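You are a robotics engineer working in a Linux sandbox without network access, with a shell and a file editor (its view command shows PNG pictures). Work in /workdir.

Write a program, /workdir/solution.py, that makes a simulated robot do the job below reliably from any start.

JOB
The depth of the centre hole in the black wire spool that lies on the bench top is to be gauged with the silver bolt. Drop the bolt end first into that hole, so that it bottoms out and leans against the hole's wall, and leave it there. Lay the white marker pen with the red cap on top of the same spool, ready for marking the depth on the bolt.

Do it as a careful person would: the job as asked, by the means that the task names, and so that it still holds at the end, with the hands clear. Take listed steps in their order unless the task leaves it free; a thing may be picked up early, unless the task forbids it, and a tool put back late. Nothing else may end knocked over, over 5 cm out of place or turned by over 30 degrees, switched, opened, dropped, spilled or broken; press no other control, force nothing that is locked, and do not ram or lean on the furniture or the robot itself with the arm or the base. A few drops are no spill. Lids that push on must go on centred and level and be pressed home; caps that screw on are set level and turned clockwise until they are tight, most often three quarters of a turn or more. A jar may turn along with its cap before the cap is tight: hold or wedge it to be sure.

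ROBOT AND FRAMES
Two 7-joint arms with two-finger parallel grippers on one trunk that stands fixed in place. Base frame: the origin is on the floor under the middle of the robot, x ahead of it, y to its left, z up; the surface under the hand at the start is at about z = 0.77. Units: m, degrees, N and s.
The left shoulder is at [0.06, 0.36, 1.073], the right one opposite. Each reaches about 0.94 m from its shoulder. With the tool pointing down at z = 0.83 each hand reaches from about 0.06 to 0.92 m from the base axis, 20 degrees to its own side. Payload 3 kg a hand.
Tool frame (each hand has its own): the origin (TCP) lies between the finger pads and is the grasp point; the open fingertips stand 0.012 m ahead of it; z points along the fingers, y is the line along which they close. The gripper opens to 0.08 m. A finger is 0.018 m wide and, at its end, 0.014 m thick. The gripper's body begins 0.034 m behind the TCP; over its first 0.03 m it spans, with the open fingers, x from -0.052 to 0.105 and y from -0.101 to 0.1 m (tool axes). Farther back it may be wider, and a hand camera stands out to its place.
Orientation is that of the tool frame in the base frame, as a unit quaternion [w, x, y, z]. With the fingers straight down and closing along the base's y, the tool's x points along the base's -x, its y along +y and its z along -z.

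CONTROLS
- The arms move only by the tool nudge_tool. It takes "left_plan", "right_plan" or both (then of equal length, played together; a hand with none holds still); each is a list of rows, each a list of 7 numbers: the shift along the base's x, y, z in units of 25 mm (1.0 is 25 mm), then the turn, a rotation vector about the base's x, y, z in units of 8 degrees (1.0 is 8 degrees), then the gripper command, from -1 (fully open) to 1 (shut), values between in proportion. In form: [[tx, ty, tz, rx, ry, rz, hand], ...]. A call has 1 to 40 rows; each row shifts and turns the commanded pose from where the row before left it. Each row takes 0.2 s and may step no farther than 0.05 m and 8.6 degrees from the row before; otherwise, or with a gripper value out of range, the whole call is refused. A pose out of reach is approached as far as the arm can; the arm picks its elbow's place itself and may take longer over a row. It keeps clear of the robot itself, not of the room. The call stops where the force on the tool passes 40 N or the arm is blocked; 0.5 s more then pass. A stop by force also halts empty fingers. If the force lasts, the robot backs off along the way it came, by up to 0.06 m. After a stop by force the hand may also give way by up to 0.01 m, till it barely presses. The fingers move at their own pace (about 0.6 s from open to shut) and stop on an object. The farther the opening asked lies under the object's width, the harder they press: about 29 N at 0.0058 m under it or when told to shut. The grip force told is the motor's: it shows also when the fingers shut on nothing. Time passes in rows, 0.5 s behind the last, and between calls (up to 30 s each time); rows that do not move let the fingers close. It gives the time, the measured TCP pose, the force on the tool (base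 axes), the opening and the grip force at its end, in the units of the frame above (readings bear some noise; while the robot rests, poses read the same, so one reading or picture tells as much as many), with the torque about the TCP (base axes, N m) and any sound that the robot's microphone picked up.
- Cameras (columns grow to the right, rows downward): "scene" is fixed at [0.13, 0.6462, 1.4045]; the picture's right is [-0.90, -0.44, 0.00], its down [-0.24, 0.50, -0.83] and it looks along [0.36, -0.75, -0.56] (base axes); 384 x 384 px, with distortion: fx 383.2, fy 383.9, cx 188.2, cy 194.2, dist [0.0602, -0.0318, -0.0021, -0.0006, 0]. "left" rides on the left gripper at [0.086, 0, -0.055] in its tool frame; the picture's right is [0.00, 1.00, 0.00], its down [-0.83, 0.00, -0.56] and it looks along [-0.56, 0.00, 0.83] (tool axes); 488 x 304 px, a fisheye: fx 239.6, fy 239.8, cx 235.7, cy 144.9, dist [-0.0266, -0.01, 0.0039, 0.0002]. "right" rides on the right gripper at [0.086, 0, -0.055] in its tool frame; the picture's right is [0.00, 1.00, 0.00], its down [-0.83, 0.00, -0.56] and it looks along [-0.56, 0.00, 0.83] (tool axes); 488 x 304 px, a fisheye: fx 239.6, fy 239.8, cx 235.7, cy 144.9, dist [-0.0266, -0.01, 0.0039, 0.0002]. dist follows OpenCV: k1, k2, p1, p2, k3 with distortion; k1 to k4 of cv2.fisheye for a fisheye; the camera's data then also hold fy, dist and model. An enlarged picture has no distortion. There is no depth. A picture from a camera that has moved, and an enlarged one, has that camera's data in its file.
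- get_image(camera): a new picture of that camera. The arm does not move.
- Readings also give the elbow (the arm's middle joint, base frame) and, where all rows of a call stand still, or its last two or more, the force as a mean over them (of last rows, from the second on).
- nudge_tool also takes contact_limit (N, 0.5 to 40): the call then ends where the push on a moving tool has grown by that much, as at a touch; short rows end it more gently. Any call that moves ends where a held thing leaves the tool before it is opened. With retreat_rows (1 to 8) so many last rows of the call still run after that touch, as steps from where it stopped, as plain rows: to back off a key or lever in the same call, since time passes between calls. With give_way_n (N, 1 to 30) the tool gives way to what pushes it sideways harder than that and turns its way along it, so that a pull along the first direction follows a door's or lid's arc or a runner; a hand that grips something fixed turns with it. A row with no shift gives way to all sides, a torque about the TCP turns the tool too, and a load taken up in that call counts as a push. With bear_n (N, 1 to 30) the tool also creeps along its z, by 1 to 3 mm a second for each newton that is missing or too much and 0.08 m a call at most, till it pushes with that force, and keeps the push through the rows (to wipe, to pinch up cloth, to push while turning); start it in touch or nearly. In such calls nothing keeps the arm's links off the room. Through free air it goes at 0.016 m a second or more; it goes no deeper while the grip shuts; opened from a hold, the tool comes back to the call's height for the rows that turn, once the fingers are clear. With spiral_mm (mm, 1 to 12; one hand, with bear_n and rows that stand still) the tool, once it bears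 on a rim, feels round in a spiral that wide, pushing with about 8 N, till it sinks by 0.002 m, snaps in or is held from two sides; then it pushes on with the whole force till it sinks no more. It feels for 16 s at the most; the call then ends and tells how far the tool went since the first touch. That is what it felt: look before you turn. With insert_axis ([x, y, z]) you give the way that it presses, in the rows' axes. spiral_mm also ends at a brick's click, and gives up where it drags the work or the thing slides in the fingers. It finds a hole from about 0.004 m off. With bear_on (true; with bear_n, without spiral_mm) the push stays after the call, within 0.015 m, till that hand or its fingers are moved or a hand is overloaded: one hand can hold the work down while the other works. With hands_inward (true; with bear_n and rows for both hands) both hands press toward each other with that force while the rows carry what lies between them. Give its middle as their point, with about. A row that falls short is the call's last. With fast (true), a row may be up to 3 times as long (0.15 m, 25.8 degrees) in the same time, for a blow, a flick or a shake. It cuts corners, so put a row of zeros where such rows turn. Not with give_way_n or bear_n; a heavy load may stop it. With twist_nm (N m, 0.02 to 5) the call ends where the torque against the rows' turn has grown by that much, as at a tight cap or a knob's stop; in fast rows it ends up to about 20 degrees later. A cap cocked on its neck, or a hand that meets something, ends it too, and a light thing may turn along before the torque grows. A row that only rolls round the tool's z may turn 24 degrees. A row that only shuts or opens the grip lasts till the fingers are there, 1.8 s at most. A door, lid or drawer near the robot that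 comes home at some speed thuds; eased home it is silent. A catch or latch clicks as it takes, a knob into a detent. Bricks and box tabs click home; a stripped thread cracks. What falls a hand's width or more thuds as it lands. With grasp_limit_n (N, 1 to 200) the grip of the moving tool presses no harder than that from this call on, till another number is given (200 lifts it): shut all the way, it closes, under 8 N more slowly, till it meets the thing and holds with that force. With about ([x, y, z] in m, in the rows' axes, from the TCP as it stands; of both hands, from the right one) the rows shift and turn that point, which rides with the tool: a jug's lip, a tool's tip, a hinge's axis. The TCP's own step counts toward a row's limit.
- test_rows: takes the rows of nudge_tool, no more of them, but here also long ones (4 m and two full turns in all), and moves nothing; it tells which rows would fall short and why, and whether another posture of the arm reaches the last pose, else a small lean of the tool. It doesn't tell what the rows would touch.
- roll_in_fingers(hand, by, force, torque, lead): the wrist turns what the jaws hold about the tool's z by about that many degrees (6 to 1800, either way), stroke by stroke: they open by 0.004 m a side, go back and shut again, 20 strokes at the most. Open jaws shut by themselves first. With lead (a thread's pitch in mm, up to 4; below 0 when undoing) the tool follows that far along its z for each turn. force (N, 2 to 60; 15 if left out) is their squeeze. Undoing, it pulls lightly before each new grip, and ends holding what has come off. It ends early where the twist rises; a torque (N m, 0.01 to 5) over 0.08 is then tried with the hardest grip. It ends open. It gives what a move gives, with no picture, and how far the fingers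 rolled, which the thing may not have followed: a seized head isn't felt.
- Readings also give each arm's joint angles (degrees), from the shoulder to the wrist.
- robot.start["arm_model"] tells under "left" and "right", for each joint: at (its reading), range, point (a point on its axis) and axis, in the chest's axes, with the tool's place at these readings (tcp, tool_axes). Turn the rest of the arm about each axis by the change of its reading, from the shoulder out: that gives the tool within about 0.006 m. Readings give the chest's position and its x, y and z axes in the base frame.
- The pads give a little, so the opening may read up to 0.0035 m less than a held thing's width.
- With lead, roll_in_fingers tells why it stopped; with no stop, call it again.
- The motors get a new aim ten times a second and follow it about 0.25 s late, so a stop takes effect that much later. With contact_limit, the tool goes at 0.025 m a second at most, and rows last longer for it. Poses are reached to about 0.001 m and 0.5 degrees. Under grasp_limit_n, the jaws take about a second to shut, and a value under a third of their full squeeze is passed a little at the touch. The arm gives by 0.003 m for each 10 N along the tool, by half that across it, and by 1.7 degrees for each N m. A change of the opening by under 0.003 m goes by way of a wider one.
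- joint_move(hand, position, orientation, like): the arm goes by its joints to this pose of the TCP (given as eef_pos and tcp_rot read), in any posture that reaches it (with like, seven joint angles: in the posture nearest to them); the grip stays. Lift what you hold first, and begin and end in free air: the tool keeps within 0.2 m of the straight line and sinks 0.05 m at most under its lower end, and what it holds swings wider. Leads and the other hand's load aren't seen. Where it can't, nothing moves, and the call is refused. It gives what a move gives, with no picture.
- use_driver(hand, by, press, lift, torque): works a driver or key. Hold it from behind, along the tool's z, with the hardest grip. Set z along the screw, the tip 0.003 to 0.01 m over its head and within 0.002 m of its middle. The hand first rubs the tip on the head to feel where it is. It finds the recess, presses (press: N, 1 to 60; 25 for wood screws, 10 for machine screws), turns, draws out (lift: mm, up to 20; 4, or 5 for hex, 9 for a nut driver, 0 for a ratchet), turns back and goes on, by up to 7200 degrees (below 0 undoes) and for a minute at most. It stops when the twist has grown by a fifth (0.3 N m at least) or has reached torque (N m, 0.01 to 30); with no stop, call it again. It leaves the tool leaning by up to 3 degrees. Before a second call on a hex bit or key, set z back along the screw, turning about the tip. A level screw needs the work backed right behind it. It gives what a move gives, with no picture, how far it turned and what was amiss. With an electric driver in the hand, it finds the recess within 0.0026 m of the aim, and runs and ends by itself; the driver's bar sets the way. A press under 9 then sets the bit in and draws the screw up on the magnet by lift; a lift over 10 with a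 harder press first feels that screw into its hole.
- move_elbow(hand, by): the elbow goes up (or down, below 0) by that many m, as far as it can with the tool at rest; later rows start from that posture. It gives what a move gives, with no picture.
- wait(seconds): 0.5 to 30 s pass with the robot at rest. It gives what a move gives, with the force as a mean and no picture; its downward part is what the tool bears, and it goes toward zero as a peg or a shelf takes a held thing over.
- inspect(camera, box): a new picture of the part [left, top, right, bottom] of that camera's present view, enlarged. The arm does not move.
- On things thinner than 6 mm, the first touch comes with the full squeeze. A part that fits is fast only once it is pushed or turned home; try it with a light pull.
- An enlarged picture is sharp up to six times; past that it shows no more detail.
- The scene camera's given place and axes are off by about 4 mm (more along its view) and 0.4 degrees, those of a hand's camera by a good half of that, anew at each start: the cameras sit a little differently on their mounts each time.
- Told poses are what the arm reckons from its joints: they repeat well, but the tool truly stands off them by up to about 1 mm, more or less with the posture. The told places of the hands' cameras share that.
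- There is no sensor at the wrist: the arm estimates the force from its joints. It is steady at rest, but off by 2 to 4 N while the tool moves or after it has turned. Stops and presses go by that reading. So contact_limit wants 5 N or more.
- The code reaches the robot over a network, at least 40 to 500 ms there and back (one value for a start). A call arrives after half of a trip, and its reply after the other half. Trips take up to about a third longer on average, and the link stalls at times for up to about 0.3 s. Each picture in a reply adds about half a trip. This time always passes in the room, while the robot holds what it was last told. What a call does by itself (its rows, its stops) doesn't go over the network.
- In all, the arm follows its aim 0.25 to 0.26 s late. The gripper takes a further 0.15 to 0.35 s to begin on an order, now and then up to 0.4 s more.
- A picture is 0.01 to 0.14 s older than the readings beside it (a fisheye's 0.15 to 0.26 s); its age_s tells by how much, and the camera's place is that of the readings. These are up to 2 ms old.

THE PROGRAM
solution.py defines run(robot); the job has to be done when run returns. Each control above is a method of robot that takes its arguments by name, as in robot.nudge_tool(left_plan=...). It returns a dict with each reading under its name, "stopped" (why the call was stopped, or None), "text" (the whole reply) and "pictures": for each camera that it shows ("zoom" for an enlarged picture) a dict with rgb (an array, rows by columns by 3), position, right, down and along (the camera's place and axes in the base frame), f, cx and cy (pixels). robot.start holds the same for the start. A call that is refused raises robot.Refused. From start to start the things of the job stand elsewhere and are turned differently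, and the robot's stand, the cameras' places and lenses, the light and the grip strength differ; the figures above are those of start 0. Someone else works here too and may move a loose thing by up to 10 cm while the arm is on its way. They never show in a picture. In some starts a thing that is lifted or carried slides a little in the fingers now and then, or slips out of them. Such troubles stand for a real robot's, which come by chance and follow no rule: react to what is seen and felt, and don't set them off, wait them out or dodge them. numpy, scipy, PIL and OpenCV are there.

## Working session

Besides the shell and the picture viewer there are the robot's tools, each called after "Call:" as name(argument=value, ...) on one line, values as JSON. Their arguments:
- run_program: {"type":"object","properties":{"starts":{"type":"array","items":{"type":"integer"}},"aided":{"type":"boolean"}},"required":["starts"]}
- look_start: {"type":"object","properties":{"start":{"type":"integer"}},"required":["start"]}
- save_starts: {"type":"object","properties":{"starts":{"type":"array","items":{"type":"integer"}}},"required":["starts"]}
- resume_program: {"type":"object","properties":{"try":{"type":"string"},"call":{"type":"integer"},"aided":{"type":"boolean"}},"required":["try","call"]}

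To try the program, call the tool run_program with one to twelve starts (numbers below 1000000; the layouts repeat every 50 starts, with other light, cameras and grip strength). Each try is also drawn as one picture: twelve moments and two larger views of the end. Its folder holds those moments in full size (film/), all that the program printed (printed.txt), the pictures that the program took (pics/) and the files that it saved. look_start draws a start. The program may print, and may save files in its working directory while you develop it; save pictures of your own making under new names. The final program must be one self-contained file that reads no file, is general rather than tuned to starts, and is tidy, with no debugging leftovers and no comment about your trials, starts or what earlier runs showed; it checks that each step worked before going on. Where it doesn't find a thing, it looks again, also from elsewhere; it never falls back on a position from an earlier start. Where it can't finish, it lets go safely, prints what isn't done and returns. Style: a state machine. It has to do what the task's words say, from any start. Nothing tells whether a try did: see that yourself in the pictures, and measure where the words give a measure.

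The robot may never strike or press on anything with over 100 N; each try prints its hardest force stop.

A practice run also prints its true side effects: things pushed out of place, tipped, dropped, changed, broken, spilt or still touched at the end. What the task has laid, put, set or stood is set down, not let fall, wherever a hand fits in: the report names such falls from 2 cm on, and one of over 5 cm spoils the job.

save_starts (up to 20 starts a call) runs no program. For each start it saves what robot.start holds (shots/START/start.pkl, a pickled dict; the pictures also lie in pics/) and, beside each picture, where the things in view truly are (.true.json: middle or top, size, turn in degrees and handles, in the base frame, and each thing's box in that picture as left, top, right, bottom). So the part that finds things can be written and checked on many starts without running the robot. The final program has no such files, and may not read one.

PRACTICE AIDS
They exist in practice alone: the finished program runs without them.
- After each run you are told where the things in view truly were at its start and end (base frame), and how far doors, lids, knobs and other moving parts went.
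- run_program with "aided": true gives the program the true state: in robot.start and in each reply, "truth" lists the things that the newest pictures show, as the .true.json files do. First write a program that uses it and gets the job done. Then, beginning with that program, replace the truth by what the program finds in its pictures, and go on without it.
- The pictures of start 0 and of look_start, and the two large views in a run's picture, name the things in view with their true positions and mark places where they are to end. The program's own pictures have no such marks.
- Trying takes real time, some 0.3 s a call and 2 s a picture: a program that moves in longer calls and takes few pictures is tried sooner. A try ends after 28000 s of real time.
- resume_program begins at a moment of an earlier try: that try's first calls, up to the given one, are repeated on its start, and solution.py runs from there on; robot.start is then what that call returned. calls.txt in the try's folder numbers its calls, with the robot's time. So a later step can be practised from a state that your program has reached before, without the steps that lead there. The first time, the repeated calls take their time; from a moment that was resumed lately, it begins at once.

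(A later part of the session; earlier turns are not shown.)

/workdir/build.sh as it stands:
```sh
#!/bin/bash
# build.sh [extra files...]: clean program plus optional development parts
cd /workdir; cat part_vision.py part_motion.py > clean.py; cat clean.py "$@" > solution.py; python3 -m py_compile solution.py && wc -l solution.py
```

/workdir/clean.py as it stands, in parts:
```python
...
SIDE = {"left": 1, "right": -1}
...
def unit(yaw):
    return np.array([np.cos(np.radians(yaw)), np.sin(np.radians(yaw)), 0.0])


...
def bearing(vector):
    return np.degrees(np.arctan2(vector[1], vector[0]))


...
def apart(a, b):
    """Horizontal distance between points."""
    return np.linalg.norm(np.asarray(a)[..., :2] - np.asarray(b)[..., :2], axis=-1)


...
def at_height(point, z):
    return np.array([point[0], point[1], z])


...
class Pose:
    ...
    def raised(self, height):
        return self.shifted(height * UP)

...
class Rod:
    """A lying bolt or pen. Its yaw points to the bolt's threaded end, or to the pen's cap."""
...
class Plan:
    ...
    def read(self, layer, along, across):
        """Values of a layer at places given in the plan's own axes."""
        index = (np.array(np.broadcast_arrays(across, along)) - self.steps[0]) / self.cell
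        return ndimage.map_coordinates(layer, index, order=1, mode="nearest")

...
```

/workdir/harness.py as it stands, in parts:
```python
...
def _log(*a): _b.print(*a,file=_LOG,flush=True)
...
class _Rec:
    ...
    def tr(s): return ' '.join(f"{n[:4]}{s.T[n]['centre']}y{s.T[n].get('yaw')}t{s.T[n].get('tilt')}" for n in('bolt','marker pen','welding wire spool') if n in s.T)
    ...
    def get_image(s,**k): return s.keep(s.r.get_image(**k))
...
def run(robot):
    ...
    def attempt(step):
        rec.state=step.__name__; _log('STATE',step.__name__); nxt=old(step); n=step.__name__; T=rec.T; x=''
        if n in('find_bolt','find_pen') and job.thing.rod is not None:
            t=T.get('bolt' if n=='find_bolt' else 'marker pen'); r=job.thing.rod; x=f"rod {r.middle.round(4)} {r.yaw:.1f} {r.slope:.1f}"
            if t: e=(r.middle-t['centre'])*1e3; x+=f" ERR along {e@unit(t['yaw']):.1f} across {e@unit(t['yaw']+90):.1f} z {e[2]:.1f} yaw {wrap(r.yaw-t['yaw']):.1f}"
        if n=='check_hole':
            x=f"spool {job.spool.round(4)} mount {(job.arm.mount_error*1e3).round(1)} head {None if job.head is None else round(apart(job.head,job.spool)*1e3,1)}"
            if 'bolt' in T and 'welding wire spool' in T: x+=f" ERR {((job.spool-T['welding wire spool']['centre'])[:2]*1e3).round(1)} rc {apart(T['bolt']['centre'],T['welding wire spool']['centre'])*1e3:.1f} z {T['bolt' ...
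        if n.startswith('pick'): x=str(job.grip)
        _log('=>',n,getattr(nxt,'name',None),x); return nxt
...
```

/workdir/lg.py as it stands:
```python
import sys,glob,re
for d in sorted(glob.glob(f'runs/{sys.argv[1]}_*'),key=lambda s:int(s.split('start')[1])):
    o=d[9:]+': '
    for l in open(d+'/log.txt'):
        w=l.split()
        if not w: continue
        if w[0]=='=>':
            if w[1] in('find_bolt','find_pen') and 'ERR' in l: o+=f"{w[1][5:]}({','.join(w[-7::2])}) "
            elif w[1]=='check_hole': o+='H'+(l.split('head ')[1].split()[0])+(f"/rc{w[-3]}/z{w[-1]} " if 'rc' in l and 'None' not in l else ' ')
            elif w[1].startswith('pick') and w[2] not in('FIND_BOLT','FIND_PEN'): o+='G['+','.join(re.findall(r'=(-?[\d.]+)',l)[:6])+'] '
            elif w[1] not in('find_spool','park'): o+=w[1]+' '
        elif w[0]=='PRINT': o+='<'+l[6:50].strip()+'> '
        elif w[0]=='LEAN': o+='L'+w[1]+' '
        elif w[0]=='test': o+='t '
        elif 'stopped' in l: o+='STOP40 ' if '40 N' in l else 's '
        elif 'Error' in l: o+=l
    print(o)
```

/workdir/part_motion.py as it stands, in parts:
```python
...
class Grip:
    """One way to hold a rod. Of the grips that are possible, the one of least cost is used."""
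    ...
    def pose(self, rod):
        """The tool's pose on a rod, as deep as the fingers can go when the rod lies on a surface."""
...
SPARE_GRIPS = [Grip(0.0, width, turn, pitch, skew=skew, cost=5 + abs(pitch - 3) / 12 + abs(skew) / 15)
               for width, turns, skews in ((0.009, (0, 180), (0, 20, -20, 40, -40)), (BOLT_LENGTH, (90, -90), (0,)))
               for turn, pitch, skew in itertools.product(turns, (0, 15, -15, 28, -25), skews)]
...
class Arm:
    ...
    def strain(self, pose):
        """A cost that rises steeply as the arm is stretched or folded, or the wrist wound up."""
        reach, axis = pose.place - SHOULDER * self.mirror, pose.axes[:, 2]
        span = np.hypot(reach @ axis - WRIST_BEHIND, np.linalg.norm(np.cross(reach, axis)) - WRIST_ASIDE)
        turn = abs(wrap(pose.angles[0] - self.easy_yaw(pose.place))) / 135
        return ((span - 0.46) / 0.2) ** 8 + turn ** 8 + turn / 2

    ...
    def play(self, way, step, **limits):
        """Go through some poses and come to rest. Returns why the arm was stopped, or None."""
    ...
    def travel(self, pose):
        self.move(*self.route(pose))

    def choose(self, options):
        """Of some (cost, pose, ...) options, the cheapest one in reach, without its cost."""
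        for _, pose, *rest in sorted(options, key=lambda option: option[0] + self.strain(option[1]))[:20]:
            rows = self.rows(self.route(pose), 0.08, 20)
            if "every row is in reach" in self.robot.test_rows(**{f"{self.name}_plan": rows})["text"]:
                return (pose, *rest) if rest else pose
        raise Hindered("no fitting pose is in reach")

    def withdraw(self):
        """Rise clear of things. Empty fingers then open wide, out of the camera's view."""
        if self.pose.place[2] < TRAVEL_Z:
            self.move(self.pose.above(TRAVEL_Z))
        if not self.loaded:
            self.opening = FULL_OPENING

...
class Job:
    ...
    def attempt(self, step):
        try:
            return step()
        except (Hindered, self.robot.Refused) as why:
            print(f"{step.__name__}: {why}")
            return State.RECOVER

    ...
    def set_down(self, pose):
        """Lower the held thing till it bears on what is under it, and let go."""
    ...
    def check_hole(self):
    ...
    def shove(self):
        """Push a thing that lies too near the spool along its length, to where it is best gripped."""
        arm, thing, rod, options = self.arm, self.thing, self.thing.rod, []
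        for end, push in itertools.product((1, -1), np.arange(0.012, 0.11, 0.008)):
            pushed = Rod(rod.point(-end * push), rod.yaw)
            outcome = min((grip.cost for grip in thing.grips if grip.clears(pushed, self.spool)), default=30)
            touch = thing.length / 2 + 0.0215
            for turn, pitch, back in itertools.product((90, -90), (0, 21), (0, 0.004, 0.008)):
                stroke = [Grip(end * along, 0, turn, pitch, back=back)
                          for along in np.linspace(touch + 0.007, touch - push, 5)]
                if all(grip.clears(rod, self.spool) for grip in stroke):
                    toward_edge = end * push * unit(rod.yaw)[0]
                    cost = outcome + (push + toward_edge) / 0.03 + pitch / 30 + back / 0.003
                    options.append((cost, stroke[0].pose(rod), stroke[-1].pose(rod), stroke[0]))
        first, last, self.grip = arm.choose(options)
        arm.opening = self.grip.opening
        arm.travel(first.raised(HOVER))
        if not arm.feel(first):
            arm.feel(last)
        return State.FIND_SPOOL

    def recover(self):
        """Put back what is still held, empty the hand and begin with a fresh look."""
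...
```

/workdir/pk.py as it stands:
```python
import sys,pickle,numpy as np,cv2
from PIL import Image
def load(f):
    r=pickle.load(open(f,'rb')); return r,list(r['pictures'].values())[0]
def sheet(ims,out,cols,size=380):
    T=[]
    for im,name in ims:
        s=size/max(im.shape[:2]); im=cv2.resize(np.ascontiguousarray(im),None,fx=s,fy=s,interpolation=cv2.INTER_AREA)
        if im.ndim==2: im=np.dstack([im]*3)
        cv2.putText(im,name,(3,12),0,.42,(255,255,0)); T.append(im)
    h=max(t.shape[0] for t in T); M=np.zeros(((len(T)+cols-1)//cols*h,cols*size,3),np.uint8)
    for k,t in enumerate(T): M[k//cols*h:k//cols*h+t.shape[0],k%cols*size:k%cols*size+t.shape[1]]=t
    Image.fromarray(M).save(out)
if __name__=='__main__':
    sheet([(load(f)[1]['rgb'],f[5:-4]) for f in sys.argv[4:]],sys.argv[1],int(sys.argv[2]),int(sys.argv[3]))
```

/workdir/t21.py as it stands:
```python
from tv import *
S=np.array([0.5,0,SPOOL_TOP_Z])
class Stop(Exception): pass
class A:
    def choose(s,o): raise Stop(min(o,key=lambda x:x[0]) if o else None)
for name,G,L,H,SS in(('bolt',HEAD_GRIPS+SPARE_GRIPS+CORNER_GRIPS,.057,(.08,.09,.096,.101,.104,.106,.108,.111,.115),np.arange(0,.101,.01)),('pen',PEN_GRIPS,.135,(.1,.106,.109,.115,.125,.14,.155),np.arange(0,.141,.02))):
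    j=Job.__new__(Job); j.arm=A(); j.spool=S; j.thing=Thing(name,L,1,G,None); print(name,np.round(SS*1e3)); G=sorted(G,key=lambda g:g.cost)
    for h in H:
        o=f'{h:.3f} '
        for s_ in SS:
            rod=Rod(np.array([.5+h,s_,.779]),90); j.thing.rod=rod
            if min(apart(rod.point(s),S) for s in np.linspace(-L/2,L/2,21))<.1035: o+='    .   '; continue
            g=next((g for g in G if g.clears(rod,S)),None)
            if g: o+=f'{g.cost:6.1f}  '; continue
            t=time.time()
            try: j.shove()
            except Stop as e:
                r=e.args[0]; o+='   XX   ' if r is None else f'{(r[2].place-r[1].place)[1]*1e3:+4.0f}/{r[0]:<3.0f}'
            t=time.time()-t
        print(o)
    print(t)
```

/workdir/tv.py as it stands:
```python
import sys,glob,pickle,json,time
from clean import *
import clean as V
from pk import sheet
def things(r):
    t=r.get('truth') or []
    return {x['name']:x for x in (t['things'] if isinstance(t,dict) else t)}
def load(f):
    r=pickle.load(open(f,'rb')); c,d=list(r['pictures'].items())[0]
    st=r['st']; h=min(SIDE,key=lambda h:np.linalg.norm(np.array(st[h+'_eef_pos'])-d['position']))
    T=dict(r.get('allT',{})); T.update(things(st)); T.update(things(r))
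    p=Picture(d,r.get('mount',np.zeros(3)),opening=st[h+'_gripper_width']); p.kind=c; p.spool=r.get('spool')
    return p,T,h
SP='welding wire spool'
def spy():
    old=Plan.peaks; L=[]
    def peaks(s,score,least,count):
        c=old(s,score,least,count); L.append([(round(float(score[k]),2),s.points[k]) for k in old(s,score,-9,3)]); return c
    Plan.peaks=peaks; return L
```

```bash
cd /workdir && python3 - <<'E'
s=open('part_motion.py').read()
s=s.replace('''                    toward_edge = end * push * unit(rod.yaw)[0]
                    cost = outcome + (push + toward_edge) / 0.03 + pitch / 30 + back / 0.003
''','''                    cost = outcome + push / 0.01 + pitch / 30 + back / 0.003 + 3 * self.misses[stroke[0]]
''')
s=s.replace('''            touch = thing.length / 2 + 0.0215
''','''            outcome += (rod.middle - pushed.middle)[0] / 0.03       # rather away from the bench's front edge
            touch = thing.length / 2 + 0.0215                       # a finger's outside meets the end here
''')
s=s.replace('''        first, last, self.grip = arm.choose(options)
''','''        first, last, self.grip = arm.choose(options)
        self.misses[self.grip] += 1         # if a further push is needed, another way is tried
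''')
open('part_motion.py','w').write(s)
E
cat > x_side.py <<'E'

def _prelude(job,rec):
    """Put the bolt (or pen) right against the spool."""
    if apart(rec.T['welding wire spool']['centre'],(.489,.169))<.003: return
    rng=np.random.default_rng(int(1e4*rec.start['left_eef_pos'][0]))
    for s in(job.find_spool,job.check_hole): job.attempt(s)
    S=job.spool; pen=apart(S,(.48,-.05))<.004; th=job.pen if pen else job.bolt; G=th.grips
    for i in range(8):
        if not pen: th.grips=SPARE_GRIPS[:5]+SPARE_GRIPS[25:30]
        job.attempt(job.find_pen if pen else job.find_bolt); job.attempt(job.pick_pen if pen else job.pick_bolt); th.grips=G
        arm=job.arm
        if not arm.loaded: job.recover(); continue
        g=job.grip; r=th.rod; out=bearing(r.middle-S); low=at_height(S,.779)
        try:
            y=min((out+90,out+270),key=lambda y:arm.strain(g.pose(Rod(r.middle,y)))); low=low+rng.uniform(-.035,.035)*unit(y)
            job.set_down(g.pose(Rod(low+.215*unit(out),y))); arm.withdraw()
            h=Grip(0,0.02 if pen else .004,0,0)
            if arm.strain(h.pose(Rod(low+.2*unit(out),out)))>4: h=replace(h,turn=180)
            arm.opening=h.opening; arm.travel(h.pose(Rod(low+.25*unit(out),out)).raised(.001))
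            h2=replace(h,pitch=8 if h.turn==0 else -8)
            arm.play([h.pose(Rod(low+.15*unit(out),out)),h2.pose(Rod(low+(.127 if pen else .119)*unit(out),out))],.004,contact_limit=8)
            break
        except Hindered as e: _log('prelude',e); job.recover()
    _log('=> PLACED x',rec.tr())
E
python3 - <<'E'
s=open('/workdir/harness.py').read()
s=s.replace('''        if n=='check_hole':''','''            d=r.middle-job.spool
            if apart(d,[0,0])<.16 and r.middle[2]<.8: _log('=> [h%.1f,s%.0f] x'%(abs(d@unit(r.yaw+90))*1e3,d@unit(r.yaw)*1e3))
        if n=='check_hole':''')
open('/workdir/harness.py','w').write(s)
s=open('/workdir/lg.py').read().replace("l)[:6])","l.replace('22000000000000002','22'))[:7])")
open('/workdir/lg.py','w').write(s)
E
./build.sh harness.py x_side.py
```

```text
1101 solution.py
```

Call:
run_program(starts=[6017,1,3,8,10,14,19,22], aided=true)

```text
start 6017: the program ran to its end; ended at 350 s after 172 calls; force stops 0; side effects: none; picture: runs/019_start6017/film.png
truly, at the start (base frame, m): bolt middle [0.47, 0.413, 0.779], turned -55.0 degrees; welding wire spool middle [0.489, 0.169, 0.797], turned 9.0 degrees; marker pen middle [0.425, -0.082, 0.779], turned -39.0 degrees; gas nozzle middle [0.75, 0.012, 0.788], turned -145.0 degrees; pliers middle [0.672, 0.46, 0.778], turned -94.0 degrees
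truly, at the end (base frame, m): bolt middle [0.491, 0.161, 0.799], turned 73.0 degrees; welding wire spool middle [0.489, 0.169, 0.797], turned 9.0 degrees; marker pen middle [0.445, 0.17, 0.834], turned -90.0 degrees; pliers middle [0.672, 0.46, 0.778], turned -94.0 degrees
truly, parts that move: front push clamp lever turns from 0 (shut) to 72 (open) degrees: -0 at the start, -0 to -0 on the way, -0 at the end; torch trigger slides from 0 (shut) to 5 (open) mm: -0 at the start, -0 to -0 on the way, -0 at the end; arc switch turns from 0 (shut) to 60 (open) degrees: 0 at the start, 0 to 0 on the way, 0 at the end; work lamp switch turns from 0 (shut) to 60 (open) degrees: 60 at the start, 60 to 60 on the way, 60 at the end
drop_bolt: the held thing slipped out
drop_bolt: the held thing slipped out
drop_bolt: the held thing slipped out
Done: the bolt leans in the hole and the pen lies on the spool.

start 1: the program ran to its end; ended at 358 s after 162 calls; force stops 0; side effects: none; picture: runs/019_start1/film.png
truly, at the start (base frame, m): bolt middle [0.51, 0.447, 0.779], turned 109.0 degrees; welding wire spool middle [0.48, 0.05, 0.797], turned -90.0 degrees; marker pen middle [0.409, -0.105, 0.779], turned 5.0 degrees; abrasive sponge middle [0.615, -0.22, 0.786]; aluminium test plate middle [0.68, 0.275, 0.773], turned -92.0 degrees; torch trigger middle [0.707, -0.133, 0.788], slid to -0.0 (shut 0.0, open 0.005); gas nozzle middle [0.7, 0.062, 0.788], turned -145.0 degrees; pliers middle [0.622, 0.51, 0.778], turned -94.0 degrees; wire brush middle [0.725, 0.5, 0.79], turned -86.0 degrees; welding torch middle [0.711, -0.101, 0.788], turned -145.0 degrees
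truly, at the end (base frame, m): bolt middle [0.474, 0.042, 0.799], turned 62.0 degrees; welding wire spool middle [0.48, 0.047, 0.797], turned -90.0 degrees; marker pen middle [0.469, 0.088, 0.834], turned 15.0 degrees; pliers middle [0.622, 0.51, 0.778], turned -94.0 degrees
truly, parts that move: torch trigger slides from 0 (shut) to 5 (open) mm: -0 at the start, -0 to -0 on the way, -0 at the end; front push clamp lever turns from 0 (shut) to 72 (open) degrees: -0 at the start, -0 to -0 on the way, -0 at the end; arc switch turns from 0 (shut) to 60 (open) degrees: 0 at the start, 0 to 0 on the way, 0 at the end; work lamp switch turns from 0 (shut) to 60 (open) degrees: 60 at the start, 60 to 60 on the way, 60 at the end
The bolt has moved.
Done: the bolt leans in the hole and the pen lies on the spool.

start 3: the program ran to its end; ended at 411 s after 176 calls; force stops 0; side effects: none; picture: runs/019_start3/film.png
truly, at the start (base frame, m): bolt middle [0.393, 0.323, 0.779], turned -83.0 degrees; welding wire spool middle [0.53, 0.0, 0.797], turned -90.0 degrees; marker pen middle [0.505, -0.258, 0.779], turned 4.0 degrees; abrasive sponge middle [0.665, -0.27, 0.786]; torch trigger middle [0.757, -0.183, 0.788], slid to -0.0 (shut 0.0, open 0.005); welding torch middle [0.761, -0.151, 0.788], turned -145.0 degrees; aluminium test plate middle [0.73, 0.225, 0.773], turned -92.0 degrees; gas nozzle middle [0.75, 0.012, 0.788], turned -145.0 degrees; pliers middle [0.672, 0.46, 0.778], turned -94.0 degrees; wire brush middle [0.775, 0.45, 0.79], turned -86.0 degrees; rusty steel flat bar middle [0.85, 0.315, 0.772], turned -90.0 degrees
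truly, at the end (base frame, m): bolt middle [0.525, -0.005, 0.799], turned 68.0 degrees; welding wire spool middle [0.53, 0.0, 0.797], turned -90.0 degrees; marker pen middle [0.518, 0.041, 0.834], turned 15.0 degrees; pliers middle [0.672, 0.46, 0.778], turned -94.0 degrees
truly, parts that move: torch trigger slides from 0 (shut) to 5 (open) mm: -0 at the start, -0 to -0 on the way, -0 at the end; front push clamp link turns from 0 (shut) to 36 (open) degrees: -0 at the start, -0 to -0 on the way, -0 at the end; arc switch turns from 0 (shut) to 60 (open) degrees: 0 at the start, 0 to 0 on the way, 0 at the end; front push clamp lever turns from 0 (shut) to 72 (open) degrees: -0 at the start, -0 to -0 on the way, -0 at the end
The bolt has moved.
Done: the bolt leans in the hole and the pen lies on the spool.

start 8: the program ran to its end; ended at 334 s after 162 calls; force stops 0; side effects: none; picture: runs/019_start8/film.png
truly, at the start (base frame, m): bolt middle [0.477, 0.295, 0.779], turned -90.0 degrees; welding wire spool middle [0.53, 0.0, 0.797], turned -90.0 degrees; marker pen middle [0.509, -0.19, 0.779], turned -143.0 degrees; pliers middle [0.672, 0.459, 0.778], turned -94.0 degrees; abrasive sponge middle [0.665, -0.27, 0.786]; wire brush middle [0.775, 0.45, 0.79], turned -86.0 degrees; aluminium test plate middle [0.73, 0.225, 0.773], turned -92.0 degrees; torch trigger middle [0.757, -0.183, 0.788], slid to -0.0 (shut 0.0, open 0.005); welding torch middle [0.761, -0.151, 0.788], turned -145.0 degrees; arc switch middle [0.738, 0.635, 0.832], turned to 0.0 degrees (shut 0.0, open 60.0); rusty steel flat bar middle [0.85, 0.315, 0.772], turned -90.0 degrees
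truly, at the end (base frame, m): bolt middle [0.531, -0.006, 0.799], turned 76.0 degrees; welding wire spool middle [0.53, 0.0, 0.797], turned -90.0 degrees; marker pen middle [0.499, 0.031, 0.834], turned -135.0 degrees; pliers middle [0.672, 0.459, 0.778], turned -94.0 degrees
truly, parts that move: torch trigger slides from 0 (shut) to 5 (open) mm: -0 at the start, -0 to -0 on the way, -0 at the end; arc switch turns from 0 (shut) to 60 (open) degrees: 0 at the start, 0 to 0 on the way, 0 at the end; front push clamp lever turns from 0 (shut) to 72 (open) degrees: -0 at the start, -0 to -0 on the way, -0 at the end; work lamp switch turns from 0 (shut) to 60 (open) degrees: 60 at the start, 60 to 60 on the way, 60 at the end; front push clamp link turns from 0 (shut) to 36 (open) degrees: -0 at the start, -0 to -0 on the way, -0 at the end
The bolt has moved.
The bolt has moved.
Done: the bolt leans in the hole and the pen lies on the spool.

start 10: the program ran to its end; ended at 494 s after 218 calls; force stops 0; side effects: none; picture: runs/019_start10/film.png
truly, at the start (base frame, m): bolt middle [0.472, 0.368, 0.779], turned 27.0 degrees; welding wire spool middle [0.504, 0.034, 0.797], turned -86.0 degrees; marker pen middle [0.472, -0.232, 0.779], turned 173.0 degrees; abrasive sponge middle [0.715, -0.32, 0.786]; torch trigger middle [0.807, -0.233, 0.788], slid to -0.0 (shut 0.0, open 0.005); welding torch middle [0.811, -0.201, 0.788], turned -145.0 degrees; gas nozzle middle [0.8, -0.038, 0.788], turned -145.0 degrees; pliers middle [0.722, 0.409, 0.778], turned -94.0 degrees; aluminium test plate middle [0.78, 0.175, 0.773], turned -92.0 degrees
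truly, at the end (base frame, m): bolt middle [0.497, 0.031, 0.799], turned 48.0 degrees; welding wire spool middle [0.504, 0.034, 0.797], turned -86.0 degrees; marker pen middle [0.526, -0.001, 0.834], turned -150.0 degrees
truly, parts that move: torch trigger slides from 0 (shut) to 5 (open) mm: -0 at the start, -0 to -0 on the way, -0 at the end; arc switch turns from 0 (shut) to 60 (open) degrees: 0 at the start, 0 to 0 on the way, 0 at the end; work lamp switch turns from 0 (shut) to 60 (open) degrees: 60 at the start, 60 to 60 on the way, 60 at the end
The bolt has moved.
free_bolt: the held thing slipped out
drop_bolt: the held thing slipped out
Done: the bolt leans in the hole and the pen lies on the spool.

start 14: the program ran to its end; ended at 271 s after 129 calls; force stops 0; side effects: none; picture: runs/019_start14/film.png
truly, at the start (base frame, m): bolt middle [0.523, 0.202, 0.779], turned 17.0 degrees; welding wire spool middle [0.48, -0.05, 0.797], turned -90.0 degrees; marker pen middle [0.435, -0.34, 0.779], turned -8.0 degrees; abrasive sponge middle [0.615, -0.32, 0.786]; torch trigger middle [0.707, -0.233, 0.788], slid to -0.0 (shut 0.0, open 0.005); aluminium test plate middle [0.68, 0.175, 0.773], turned -92.0 degrees; welding torch middle [0.711, -0.201, 0.788], turned -145.0 degrees; pliers middle [0.622, 0.409, 0.778], turned -94.0 degrees; wire brush middle [0.725, 0.4, 0.79], turned -86.0 degrees
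truly, at the end (base frame, m): bolt middle [0.475, -0.055, 0.8], turned 45.0 degrees; welding wire spool middle [0.48, -0.05, 0.797], turned -90.0 degrees; marker pen middle [0.491, -0.008, 0.833], turned -14.0 degrees; pliers middle [0.622, 0.409, 0.778], turned -94.0 degrees; abrasive sponge middle [0.615, -0.32, 0.786]; arc switch middle [0.688, 0.585, 0.832], turned to 0.0 degrees (shut 0.0, open 60.0)
truly, parts that move: torch trigger slides from 0 (shut) to 5 (open) mm: -0 at the start, -0 to -0 on the way, -0 at the end; arc switch turns from 0 (shut) to 60 (open) degrees: 0 at the start, 0 to 0 on the way, 0 at the end
Done: the bolt leans in the hole and the pen lies on the spool.

start 19: the program ran to its end; ended at 368 s after 190 calls; force stops 0; side effects: none; picture: runs/019_start19/film.png
truly, at the start (base frame, m): bolt middle [0.486, 0.299, 0.779], turned 151.0 degrees; welding wire spool middle [0.48, 0.05, 0.797], turned -90.0 degrees; marker pen middle [0.416, -0.252, 0.779], turned 174.0 degrees; abrasive sponge middle [0.615, -0.22, 0.786]; aluminium test plate middle [0.68, 0.275, 0.773], turned -92.0 degrees; wire brush middle [0.725, 0.5, 0.79], turned -86.0 degrees; pliers middle [0.622, 0.509, 0.778], turned -94.0 degrees; torch trigger middle [0.707, -0.133, 0.788], slid to -0.0 (shut 0.0, open 0.005); welding torch middle [0.711, -0.101, 0.788], turned -145.0 degrees; rusty steel flat bar middle [0.8, 0.365, 0.772], turned -90.0 degrees; front push clamp lever middle [0.927, 0.143, 0.969], turned to -0.0 degrees (shut 0.0, open 72.0); gas nozzle middle [0.7, 0.062, 0.788], turned -145.0 degrees; front push clamp link middle [0.939, 0.143, 0.938], turned to -0.0 degrees (shut 0.0, open 36.0); arc switch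 middle [0.688, 0.685, 0.832], turned to 0.0 degrees (shut 0.0, open 60.0)
truly, at the end (base frame, m): bolt middle [0.482, 0.042, 0.798], turned 109.0 degrees; welding wire spool middle [0.48, 0.05, 0.797], turned -90.0 degrees; marker pen middle [0.481, 0.095, 0.834], turned 180.0 degrees; pliers middle [0.622, 0.509, 0.778], turned -94.0 degrees
truly, parts that move: torch trigger slides from 0 (shut) to 5 (open) mm: -0 at the start, -0 to -0 on the way, -0 at the end; front push clamp lever turns from 0 (shut) to 72 (open) degrees: -0 at the start, -0 to -0 on the way, -0 at the end; front push clamp link turns from 0 (shut) to 36 (open) degrees: -0 at the start, -0 to -0 on the way, -0 at the end; arc switch turns from 0 (shut) to 60 (open) degrees: 0 at the start, 0 to 0 on the way, 0 at the end; work lamp switch turns from 0 (shut) to 60 (open) degrees: 60 at the start, 60 to 60 on the way, 60 at the end
The bolt has moved.
Done: the bolt leans in the hole and the pen lies on the spool.

start 22: the program ran to its end; ended at 478 s after 228 calls; force stops 0; side effects: none; picture: runs/019_start22/film.png
truly, at the start (base frame, m): bolt middle [0.519, 0.286, 0.779], turned 131.0 degrees; welding wire spool middle [0.58, -0.05, 0.797], turned -90.0 degrees; marker pen middle [0.553, -0.235, 0.779], turned -78.0 degrees; abrasive sponge middle [0.715, -0.32, 0.786]; pliers middle [0.722, 0.409, 0.778], turned -94.0 degrees
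truly, at the end (base frame, m): bolt middle [0.58, -0.051, 0.792], turned -112.0 degrees; welding wire spool middle [0.58, -0.05, 0.797], turned -90.0 degrees; marker pen middle [0.538, -0.061, 0.834], turned -75.0 degrees
truly, parts that move: torch trigger slides from 0 (shut) to 5 (open) mm: -0 at the start, -0 to -0 on the way, -0 at the end; front push clamp lever turns from 0 (shut) to 72 (open) degrees: -0 at the start, -0 to -0 on the way, -0 at the end; front push clamp link turns from 0 (shut) to 36 (open) degrees: -0 at the start, -0 to -0 on the way, -0 at the end; arc switch turns from 0 (shut) to 60 (open) degrees: 0 at the start, 0 to 0 on the way, 0 at the end; work lamp switch turns from 0 (shut) to 60 (open) degrees: 60 at the start, 60 to 60 on the way, 60 at the end; front push clamp plunger slides from 0 (shut) to 35 (open) mm: 0.7 at the start, 0.7 to 0.7 on the way, 0.7 at the end
The bolt has moved.
free_bolt: the held thing slipped out
drop_bolt: the held thing slipped out
Done: the bolt leans in the hole and the pen lies on the spool.
```

```bash
cd /workdir && python3 lg.py 019 | sed -e 's/: .*PLACED/:/' -e 's/L@0\.[0-9]* HNone //g' -e 's/<Done.*//' -e 's/: the held thing slipped out//g' -e 's/\(bolt\|pen\)([^)]*) //g'; grep -h "weld\[" runs/019_start1/log.txt | sed 's/.*weld/weld/' | uniq -c; grep -n PLACED runs/019_start1/log.txt | cut -c1-150; grep -n -m1 "0.047, 0.797" runs/019_start1/log.txt | cut -c1-120
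```

```text
start1: [h108.9,s34] <The bolt has moved.> pick_bolt [h108.8,s33] G[-0.003,0.057,-90,21,0.0,0.0,0.004] free_bolt G[-0.022,0.018,180,28,0.0,0.0,0.0] drop_bolt L19@0.48 H17.5/rc7.8/z0.799 G[0,0.017,0,0,5,0.0,0.0] lay_pen L19@0.48 H9.1/rc7.8/z0.799 
start3: [h107.4,s45] G[0.0,0.009,0,0,0.0,0,0.0] shove [h107.5,s66] G[0.0,0.009,180,-15,0.0,40,0.0] free_bolt G[-0.022,0.018,180,28,0.0,0.0,0.0] drop_bolt L19@0.46 H17.5/rc7.1/z0.799 G[0,0.017,0,0,0,0.0,0.0] lay_pen L17@0.47 H16.8/rc7.1/z0.799 
start8: [h106.8,s-2] <The bolt has moved.> pick_bolt [h107.4,s-6] G[0,0.057,90,21,0.0,0.0,0.002] free_bolt G[-0.022,0.018,0,-15,0.0,0.0,0.0] drop_bolt L21@0.53 H16.1/rc6.1/z0.799 G[0,0.017,180,0,0,0.0,0.0] lay_pen L22@0.53 H16.1/rc6.1/z0.799 
start10: [h106.1,s-1] <The bolt has moved.> pick_bolt [h105.9,s0] G[0,0.057,90,21,0.0,0.0,0.002] s <free_bolt> free_bolt recover [h126.0,s-43] G[0.0,0.057,-90,0,0.0,0,0.0] s free_bolt G[-0.022,0.018,0,-15,0.0,0.0,0.0] s <drop_bolt> drop_bolt recover G[-0.022,0.018,0,-15,0.0,0.0,0.0] drop_bolt L19@0.49 H17.5/rc7.6/z0.799 G[0,0.017,180,0,0,0.0,0.0] lay_pen L19@0.51 H17.5/rc7.6/z0.799 
start14: G[-0.022,0.018,0,-15,0.0,0.0,0.0] drop_bolt L12@0.43 H10.7/rc7.1/z0.8 [h110.2,s27] G[0.045,0.017,0,25,10,0.0,0.0] lay_pen L15@0.48 H14.0/rc7.1/z0.8 
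start19: [h137.0,s19] G[0.0,0.057,90,0,0.0,0,0.0] free_bolt G[-0.022,0.018,180,28,0.0,0.0,0.0] drop_bolt L17@0.55 H3.1/rc8.2/z0.798 G[0,0.017,180,0,0,0.0,0.0] lay_pen L23@0.56 H17.0/rc8.2/z0.798 
start22: [h106.5,s-10] <The bolt has moved.> pick_bolt [h106.6,s-9] G[0,0.057,-90,21,0.0,0.0,0.004] s <free_bolt> free_bolt recover [h107.6,s-5] G[0,0.057,-90,21,0.0,0.0,0.002] free_bolt G[-0.022,0.018,0,-15,0.0,0.0,0.0] s <drop_bolt> drop_bolt recover L47@0.69 H18.5/rc1.0/z0.792 G[0,0.017,180,0,0,0.0,0.0] lay_pen L47@0.71 H18.5/rc1.0/z0.792 
start6017: G[-0.022,0.018,0,-15,0.0,0.0,0.0] s <drop_bolt> drop_bolt recover G[-0.022,0.018,0,-15,0.0,0.0,0.0] s <drop_bolt> drop_bolt recover G[-0.022,0.018,0,-15,0.0,0.0,0.0] s <drop_bolt> drop_bolt recover G[-0.022,0.018,180,28,0.0,0.0,0.0] drop_bolt L21@0.54 H16.1/rc8.2/z0.799 G[0,0.017,180,0,0,0.0,0.0] lay_pen L21@0.53 H16.1/rc8.2/z0.799 
     16 weld[0.48, 0.05, 0.797]y-90.0t0
     67 weld[0.48, 0.047, 0.797]y-90.0t0
35:=> PLACED x bolt[0.462, 0.16, 0.779]y171.0t0 mark[0.409, -0.105, 0.779]y5.0t0 weld[0.48, 0.047, 0.797]y-90.0t0
34:  mv 80.4 l 35 feel [0.4674, 0.1781, 0.785] w 0.0189 F [1.3, 0.7, 1.3] [12, 20, 12, 147, 12, 11, 97] stopped in row 3
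```

```bash
cd /workdir && python3 - <<'E'
from tv import *
F=sorted(glob.glob('runs/019_start22/*check_hole.pkl'))[-3:]
sheet([((255*(load(f)[0].data['rgb']/255)**.5).astype(np.uint8),f[-18:]) for f in F],'o.png',3,260)
E
grep -B5 "drop_bolt: the held" runs/019_start22/log.txt | grep " mv " | sed -e 's/F \[.*\] \[[-0-9, ]*\]//' -e 's/mark.*//' | cut -c1-200; awk 'NR>=62 && NR<=84' runs/018_start6017/calls.txt | tr '\n' ';'
```

```text
  mv 371.9 r 34 feel [0.6387, -0.0237, 0.8397] w 0.0319   | bolt[0.622, -0.009, 0.833]y137.0t60 
  mv 373.3 r 3  [0.6387, -0.0237, 0.8397] w 0.0182   | bolt[0.622, -0.009, 0.833]y138.0t60 
  mv 379.3 r 34  [0.6074, -0.0809, 0.9031] w 0.0  stopped in row 27 (right hand): the held thing left the tool; the commanded pose is now th | bolt[0.58, -0.051, 0.792]y-112.0t120 
62 119.4 s nudge_tool;63 119.5 s inspect;64 124.3 s nudge_tool;65 124.4 s inspect;66 125.4 s test_rows;67 132.0 s nudge_tool;68 132.1 s get_image;69 133.7 s test_rows;70 136.4 s nudge_tool;71 136.5 s inspect;72 136.9 s test_rows;73 141.1 s nudge_tool;74 148.3 s nudge_tool;75 155.1 s nudge_tool;76 156.7 s nudge_tool;77 156.8 s test_rows;78 161.3 s nudge_tool;79 161.4 s get_image;80 161.7 s test_rows;81 163.7 s nudge_tool;82 163.8 s inspect;83 167.0 s nudge_tool;84 167.1 s inspect;
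```

View /workdir/o.png

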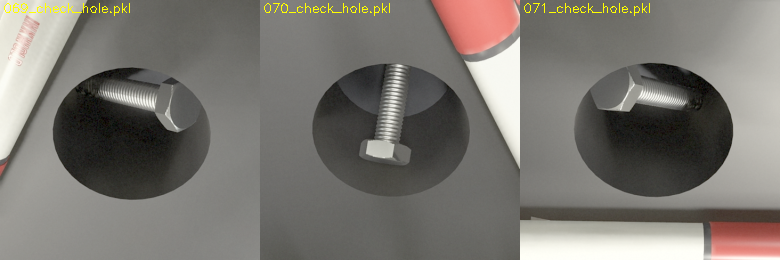

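```bash
cd /workdir && cat > x_resume.py <<'E'

_run0=run
def run(robot):
    st=dict(robot.wait(seconds=0.5)); st['pictures']={h:robot.get_image(camera=h)['pictures'][h] for h in SIDE}
    robot.start=st; _run0(robot)
def _prelude(job,rec): job.arm=job.arms['left']
E
./build.sh harness.py x_resume.py; python3 t21.py
```

```text
1083 solution.py
bolt [  0.  10.  20.  30.  40.  50.  60.  70.  80.  90. 100.]
0.080     .       .       .       .       .       .       .       .       .       .      7.1  
0.090     .       .       .       .       .       .       .       .      8.7     7.3     6.6  
0.096     .       .       .       .       .       .       .      8.7     8.4     7.3     6.6  Traceback (most recent call last):
  File "/workdir/t21.py", line 16, in <module>
    try: j.shove()
         ~~~~~~~^^
  File "/workdir/clean.py", line 1003, in shove
    cost = outcome + push / 0.01 + pitch / 30 + back / 0.003 + 3 * self.misses[stroke[0]]
                                                                   ^^^^^^^^^^^
AttributeError: 'Job' object has no attribute 'misses'
```

Call:
resume_program(try="018_start6017", call=64, aided=true)

```text
start 6017: the program ran to its end; ended at 388 s after 120 calls; force stops 0; side effects: none; picture: runs/020_start6017/film.png
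truly, at the start (base frame, m): bolt middle [0.47, 0.413, 0.779], turned -55.0 degrees; welding wire spool middle [0.489, 0.169, 0.797], turned 9.0 degrees; marker pen middle [0.425, -0.082, 0.779], turned -39.0 degrees; gas nozzle middle [0.75, 0.012, 0.788], turned -145.0 degrees; pliers middle [0.672, 0.46, 0.778], turned -94.0 degrees
truly, at the end (base frame, m): bolt middle [0.486, 0.176, 0.8], turned -66.0 degrees; welding wire spool middle [0.489, 0.169, 0.797], turned 9.0 degrees; marker pen middle [0.457, 0.139, 0.834], turned -45.0 degrees; pliers middle [0.672, 0.46, 0.778], turned -94.0 degrees
truly, parts that move: front push clamp lever turns from 0 (shut) to 72 (open) degrees: -0 at the start, -0 to -0 on the way, -0 at the end; torch trigger slides from 0 (shut) to 5 (open) mm: -0 at the start, -0 to -0 on the way, -0 at the end; arc switch turns from 0 (shut) to 60 (open) degrees: 0 at the start, 0 to 0 on the way, 0 at the end; work lamp switch turns from 0 (shut) to 60 (open) degrees: 60 at the start, 60 to 60 on the way, 60 at the end
Done: the bolt leans in the hole and the pen lies on the spool.
```

Call:
resume_program(try="018_start6017", call=150, aided=true)

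```text
start 6017: the program ran to its end; ended at 654 s after 189 calls; force stops 0; side effects: none; picture: runs/021_start6017/film.png
truly, at the start (base frame, m): bolt middle [0.47, 0.413, 0.779], turned -55.0 degrees; welding wire spool middle [0.489, 0.169, 0.797], turned 9.0 degrees; marker pen middle [0.425, -0.082, 0.779], turned -39.0 degrees; gas nozzle middle [0.75, 0.012, 0.788], turned -145.0 degrees; pliers middle [0.672, 0.46, 0.778], turned -94.0 degrees
truly, at the end (base frame, m): bolt middle [0.484, 0.163, 0.798], turned 69.0 degrees; welding wire spool middle [0.489, 0.169, 0.797], turned 9.0 degrees; marker pen middle [0.52, 0.198, 0.834], turned -45.0 degrees; pliers middle [0.672, 0.46, 0.778], turned -94.0 degrees
truly, parts that move: torch trigger slides from 0 (shut) to 5 (open) mm: -0 at the start, -0 to -0 on the way, -0 at the end; front push clamp link turns from 0 (shut) to 36 (open) degrees: -0 at the start, -0 to -0 on the way, -0 at the end; front push clamp lever turns from 0 (shut) to 72 (open) degrees: -0 at the start, -0 to -0 on the way, -0 at the end; front push clamp plunger slides from 0 (shut) to 35 (open) mm: 0.7 at the start, 0.7 to 0.7 on the way, 0.7 at the end; arc switch turns from 0 (shut) to 60 (open) degrees: 0 at the start, 0 to 0 on the way, 0 at the end
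The bolt has moved.
Done: the bolt leans in the hole and the pen lies on the spool.
```

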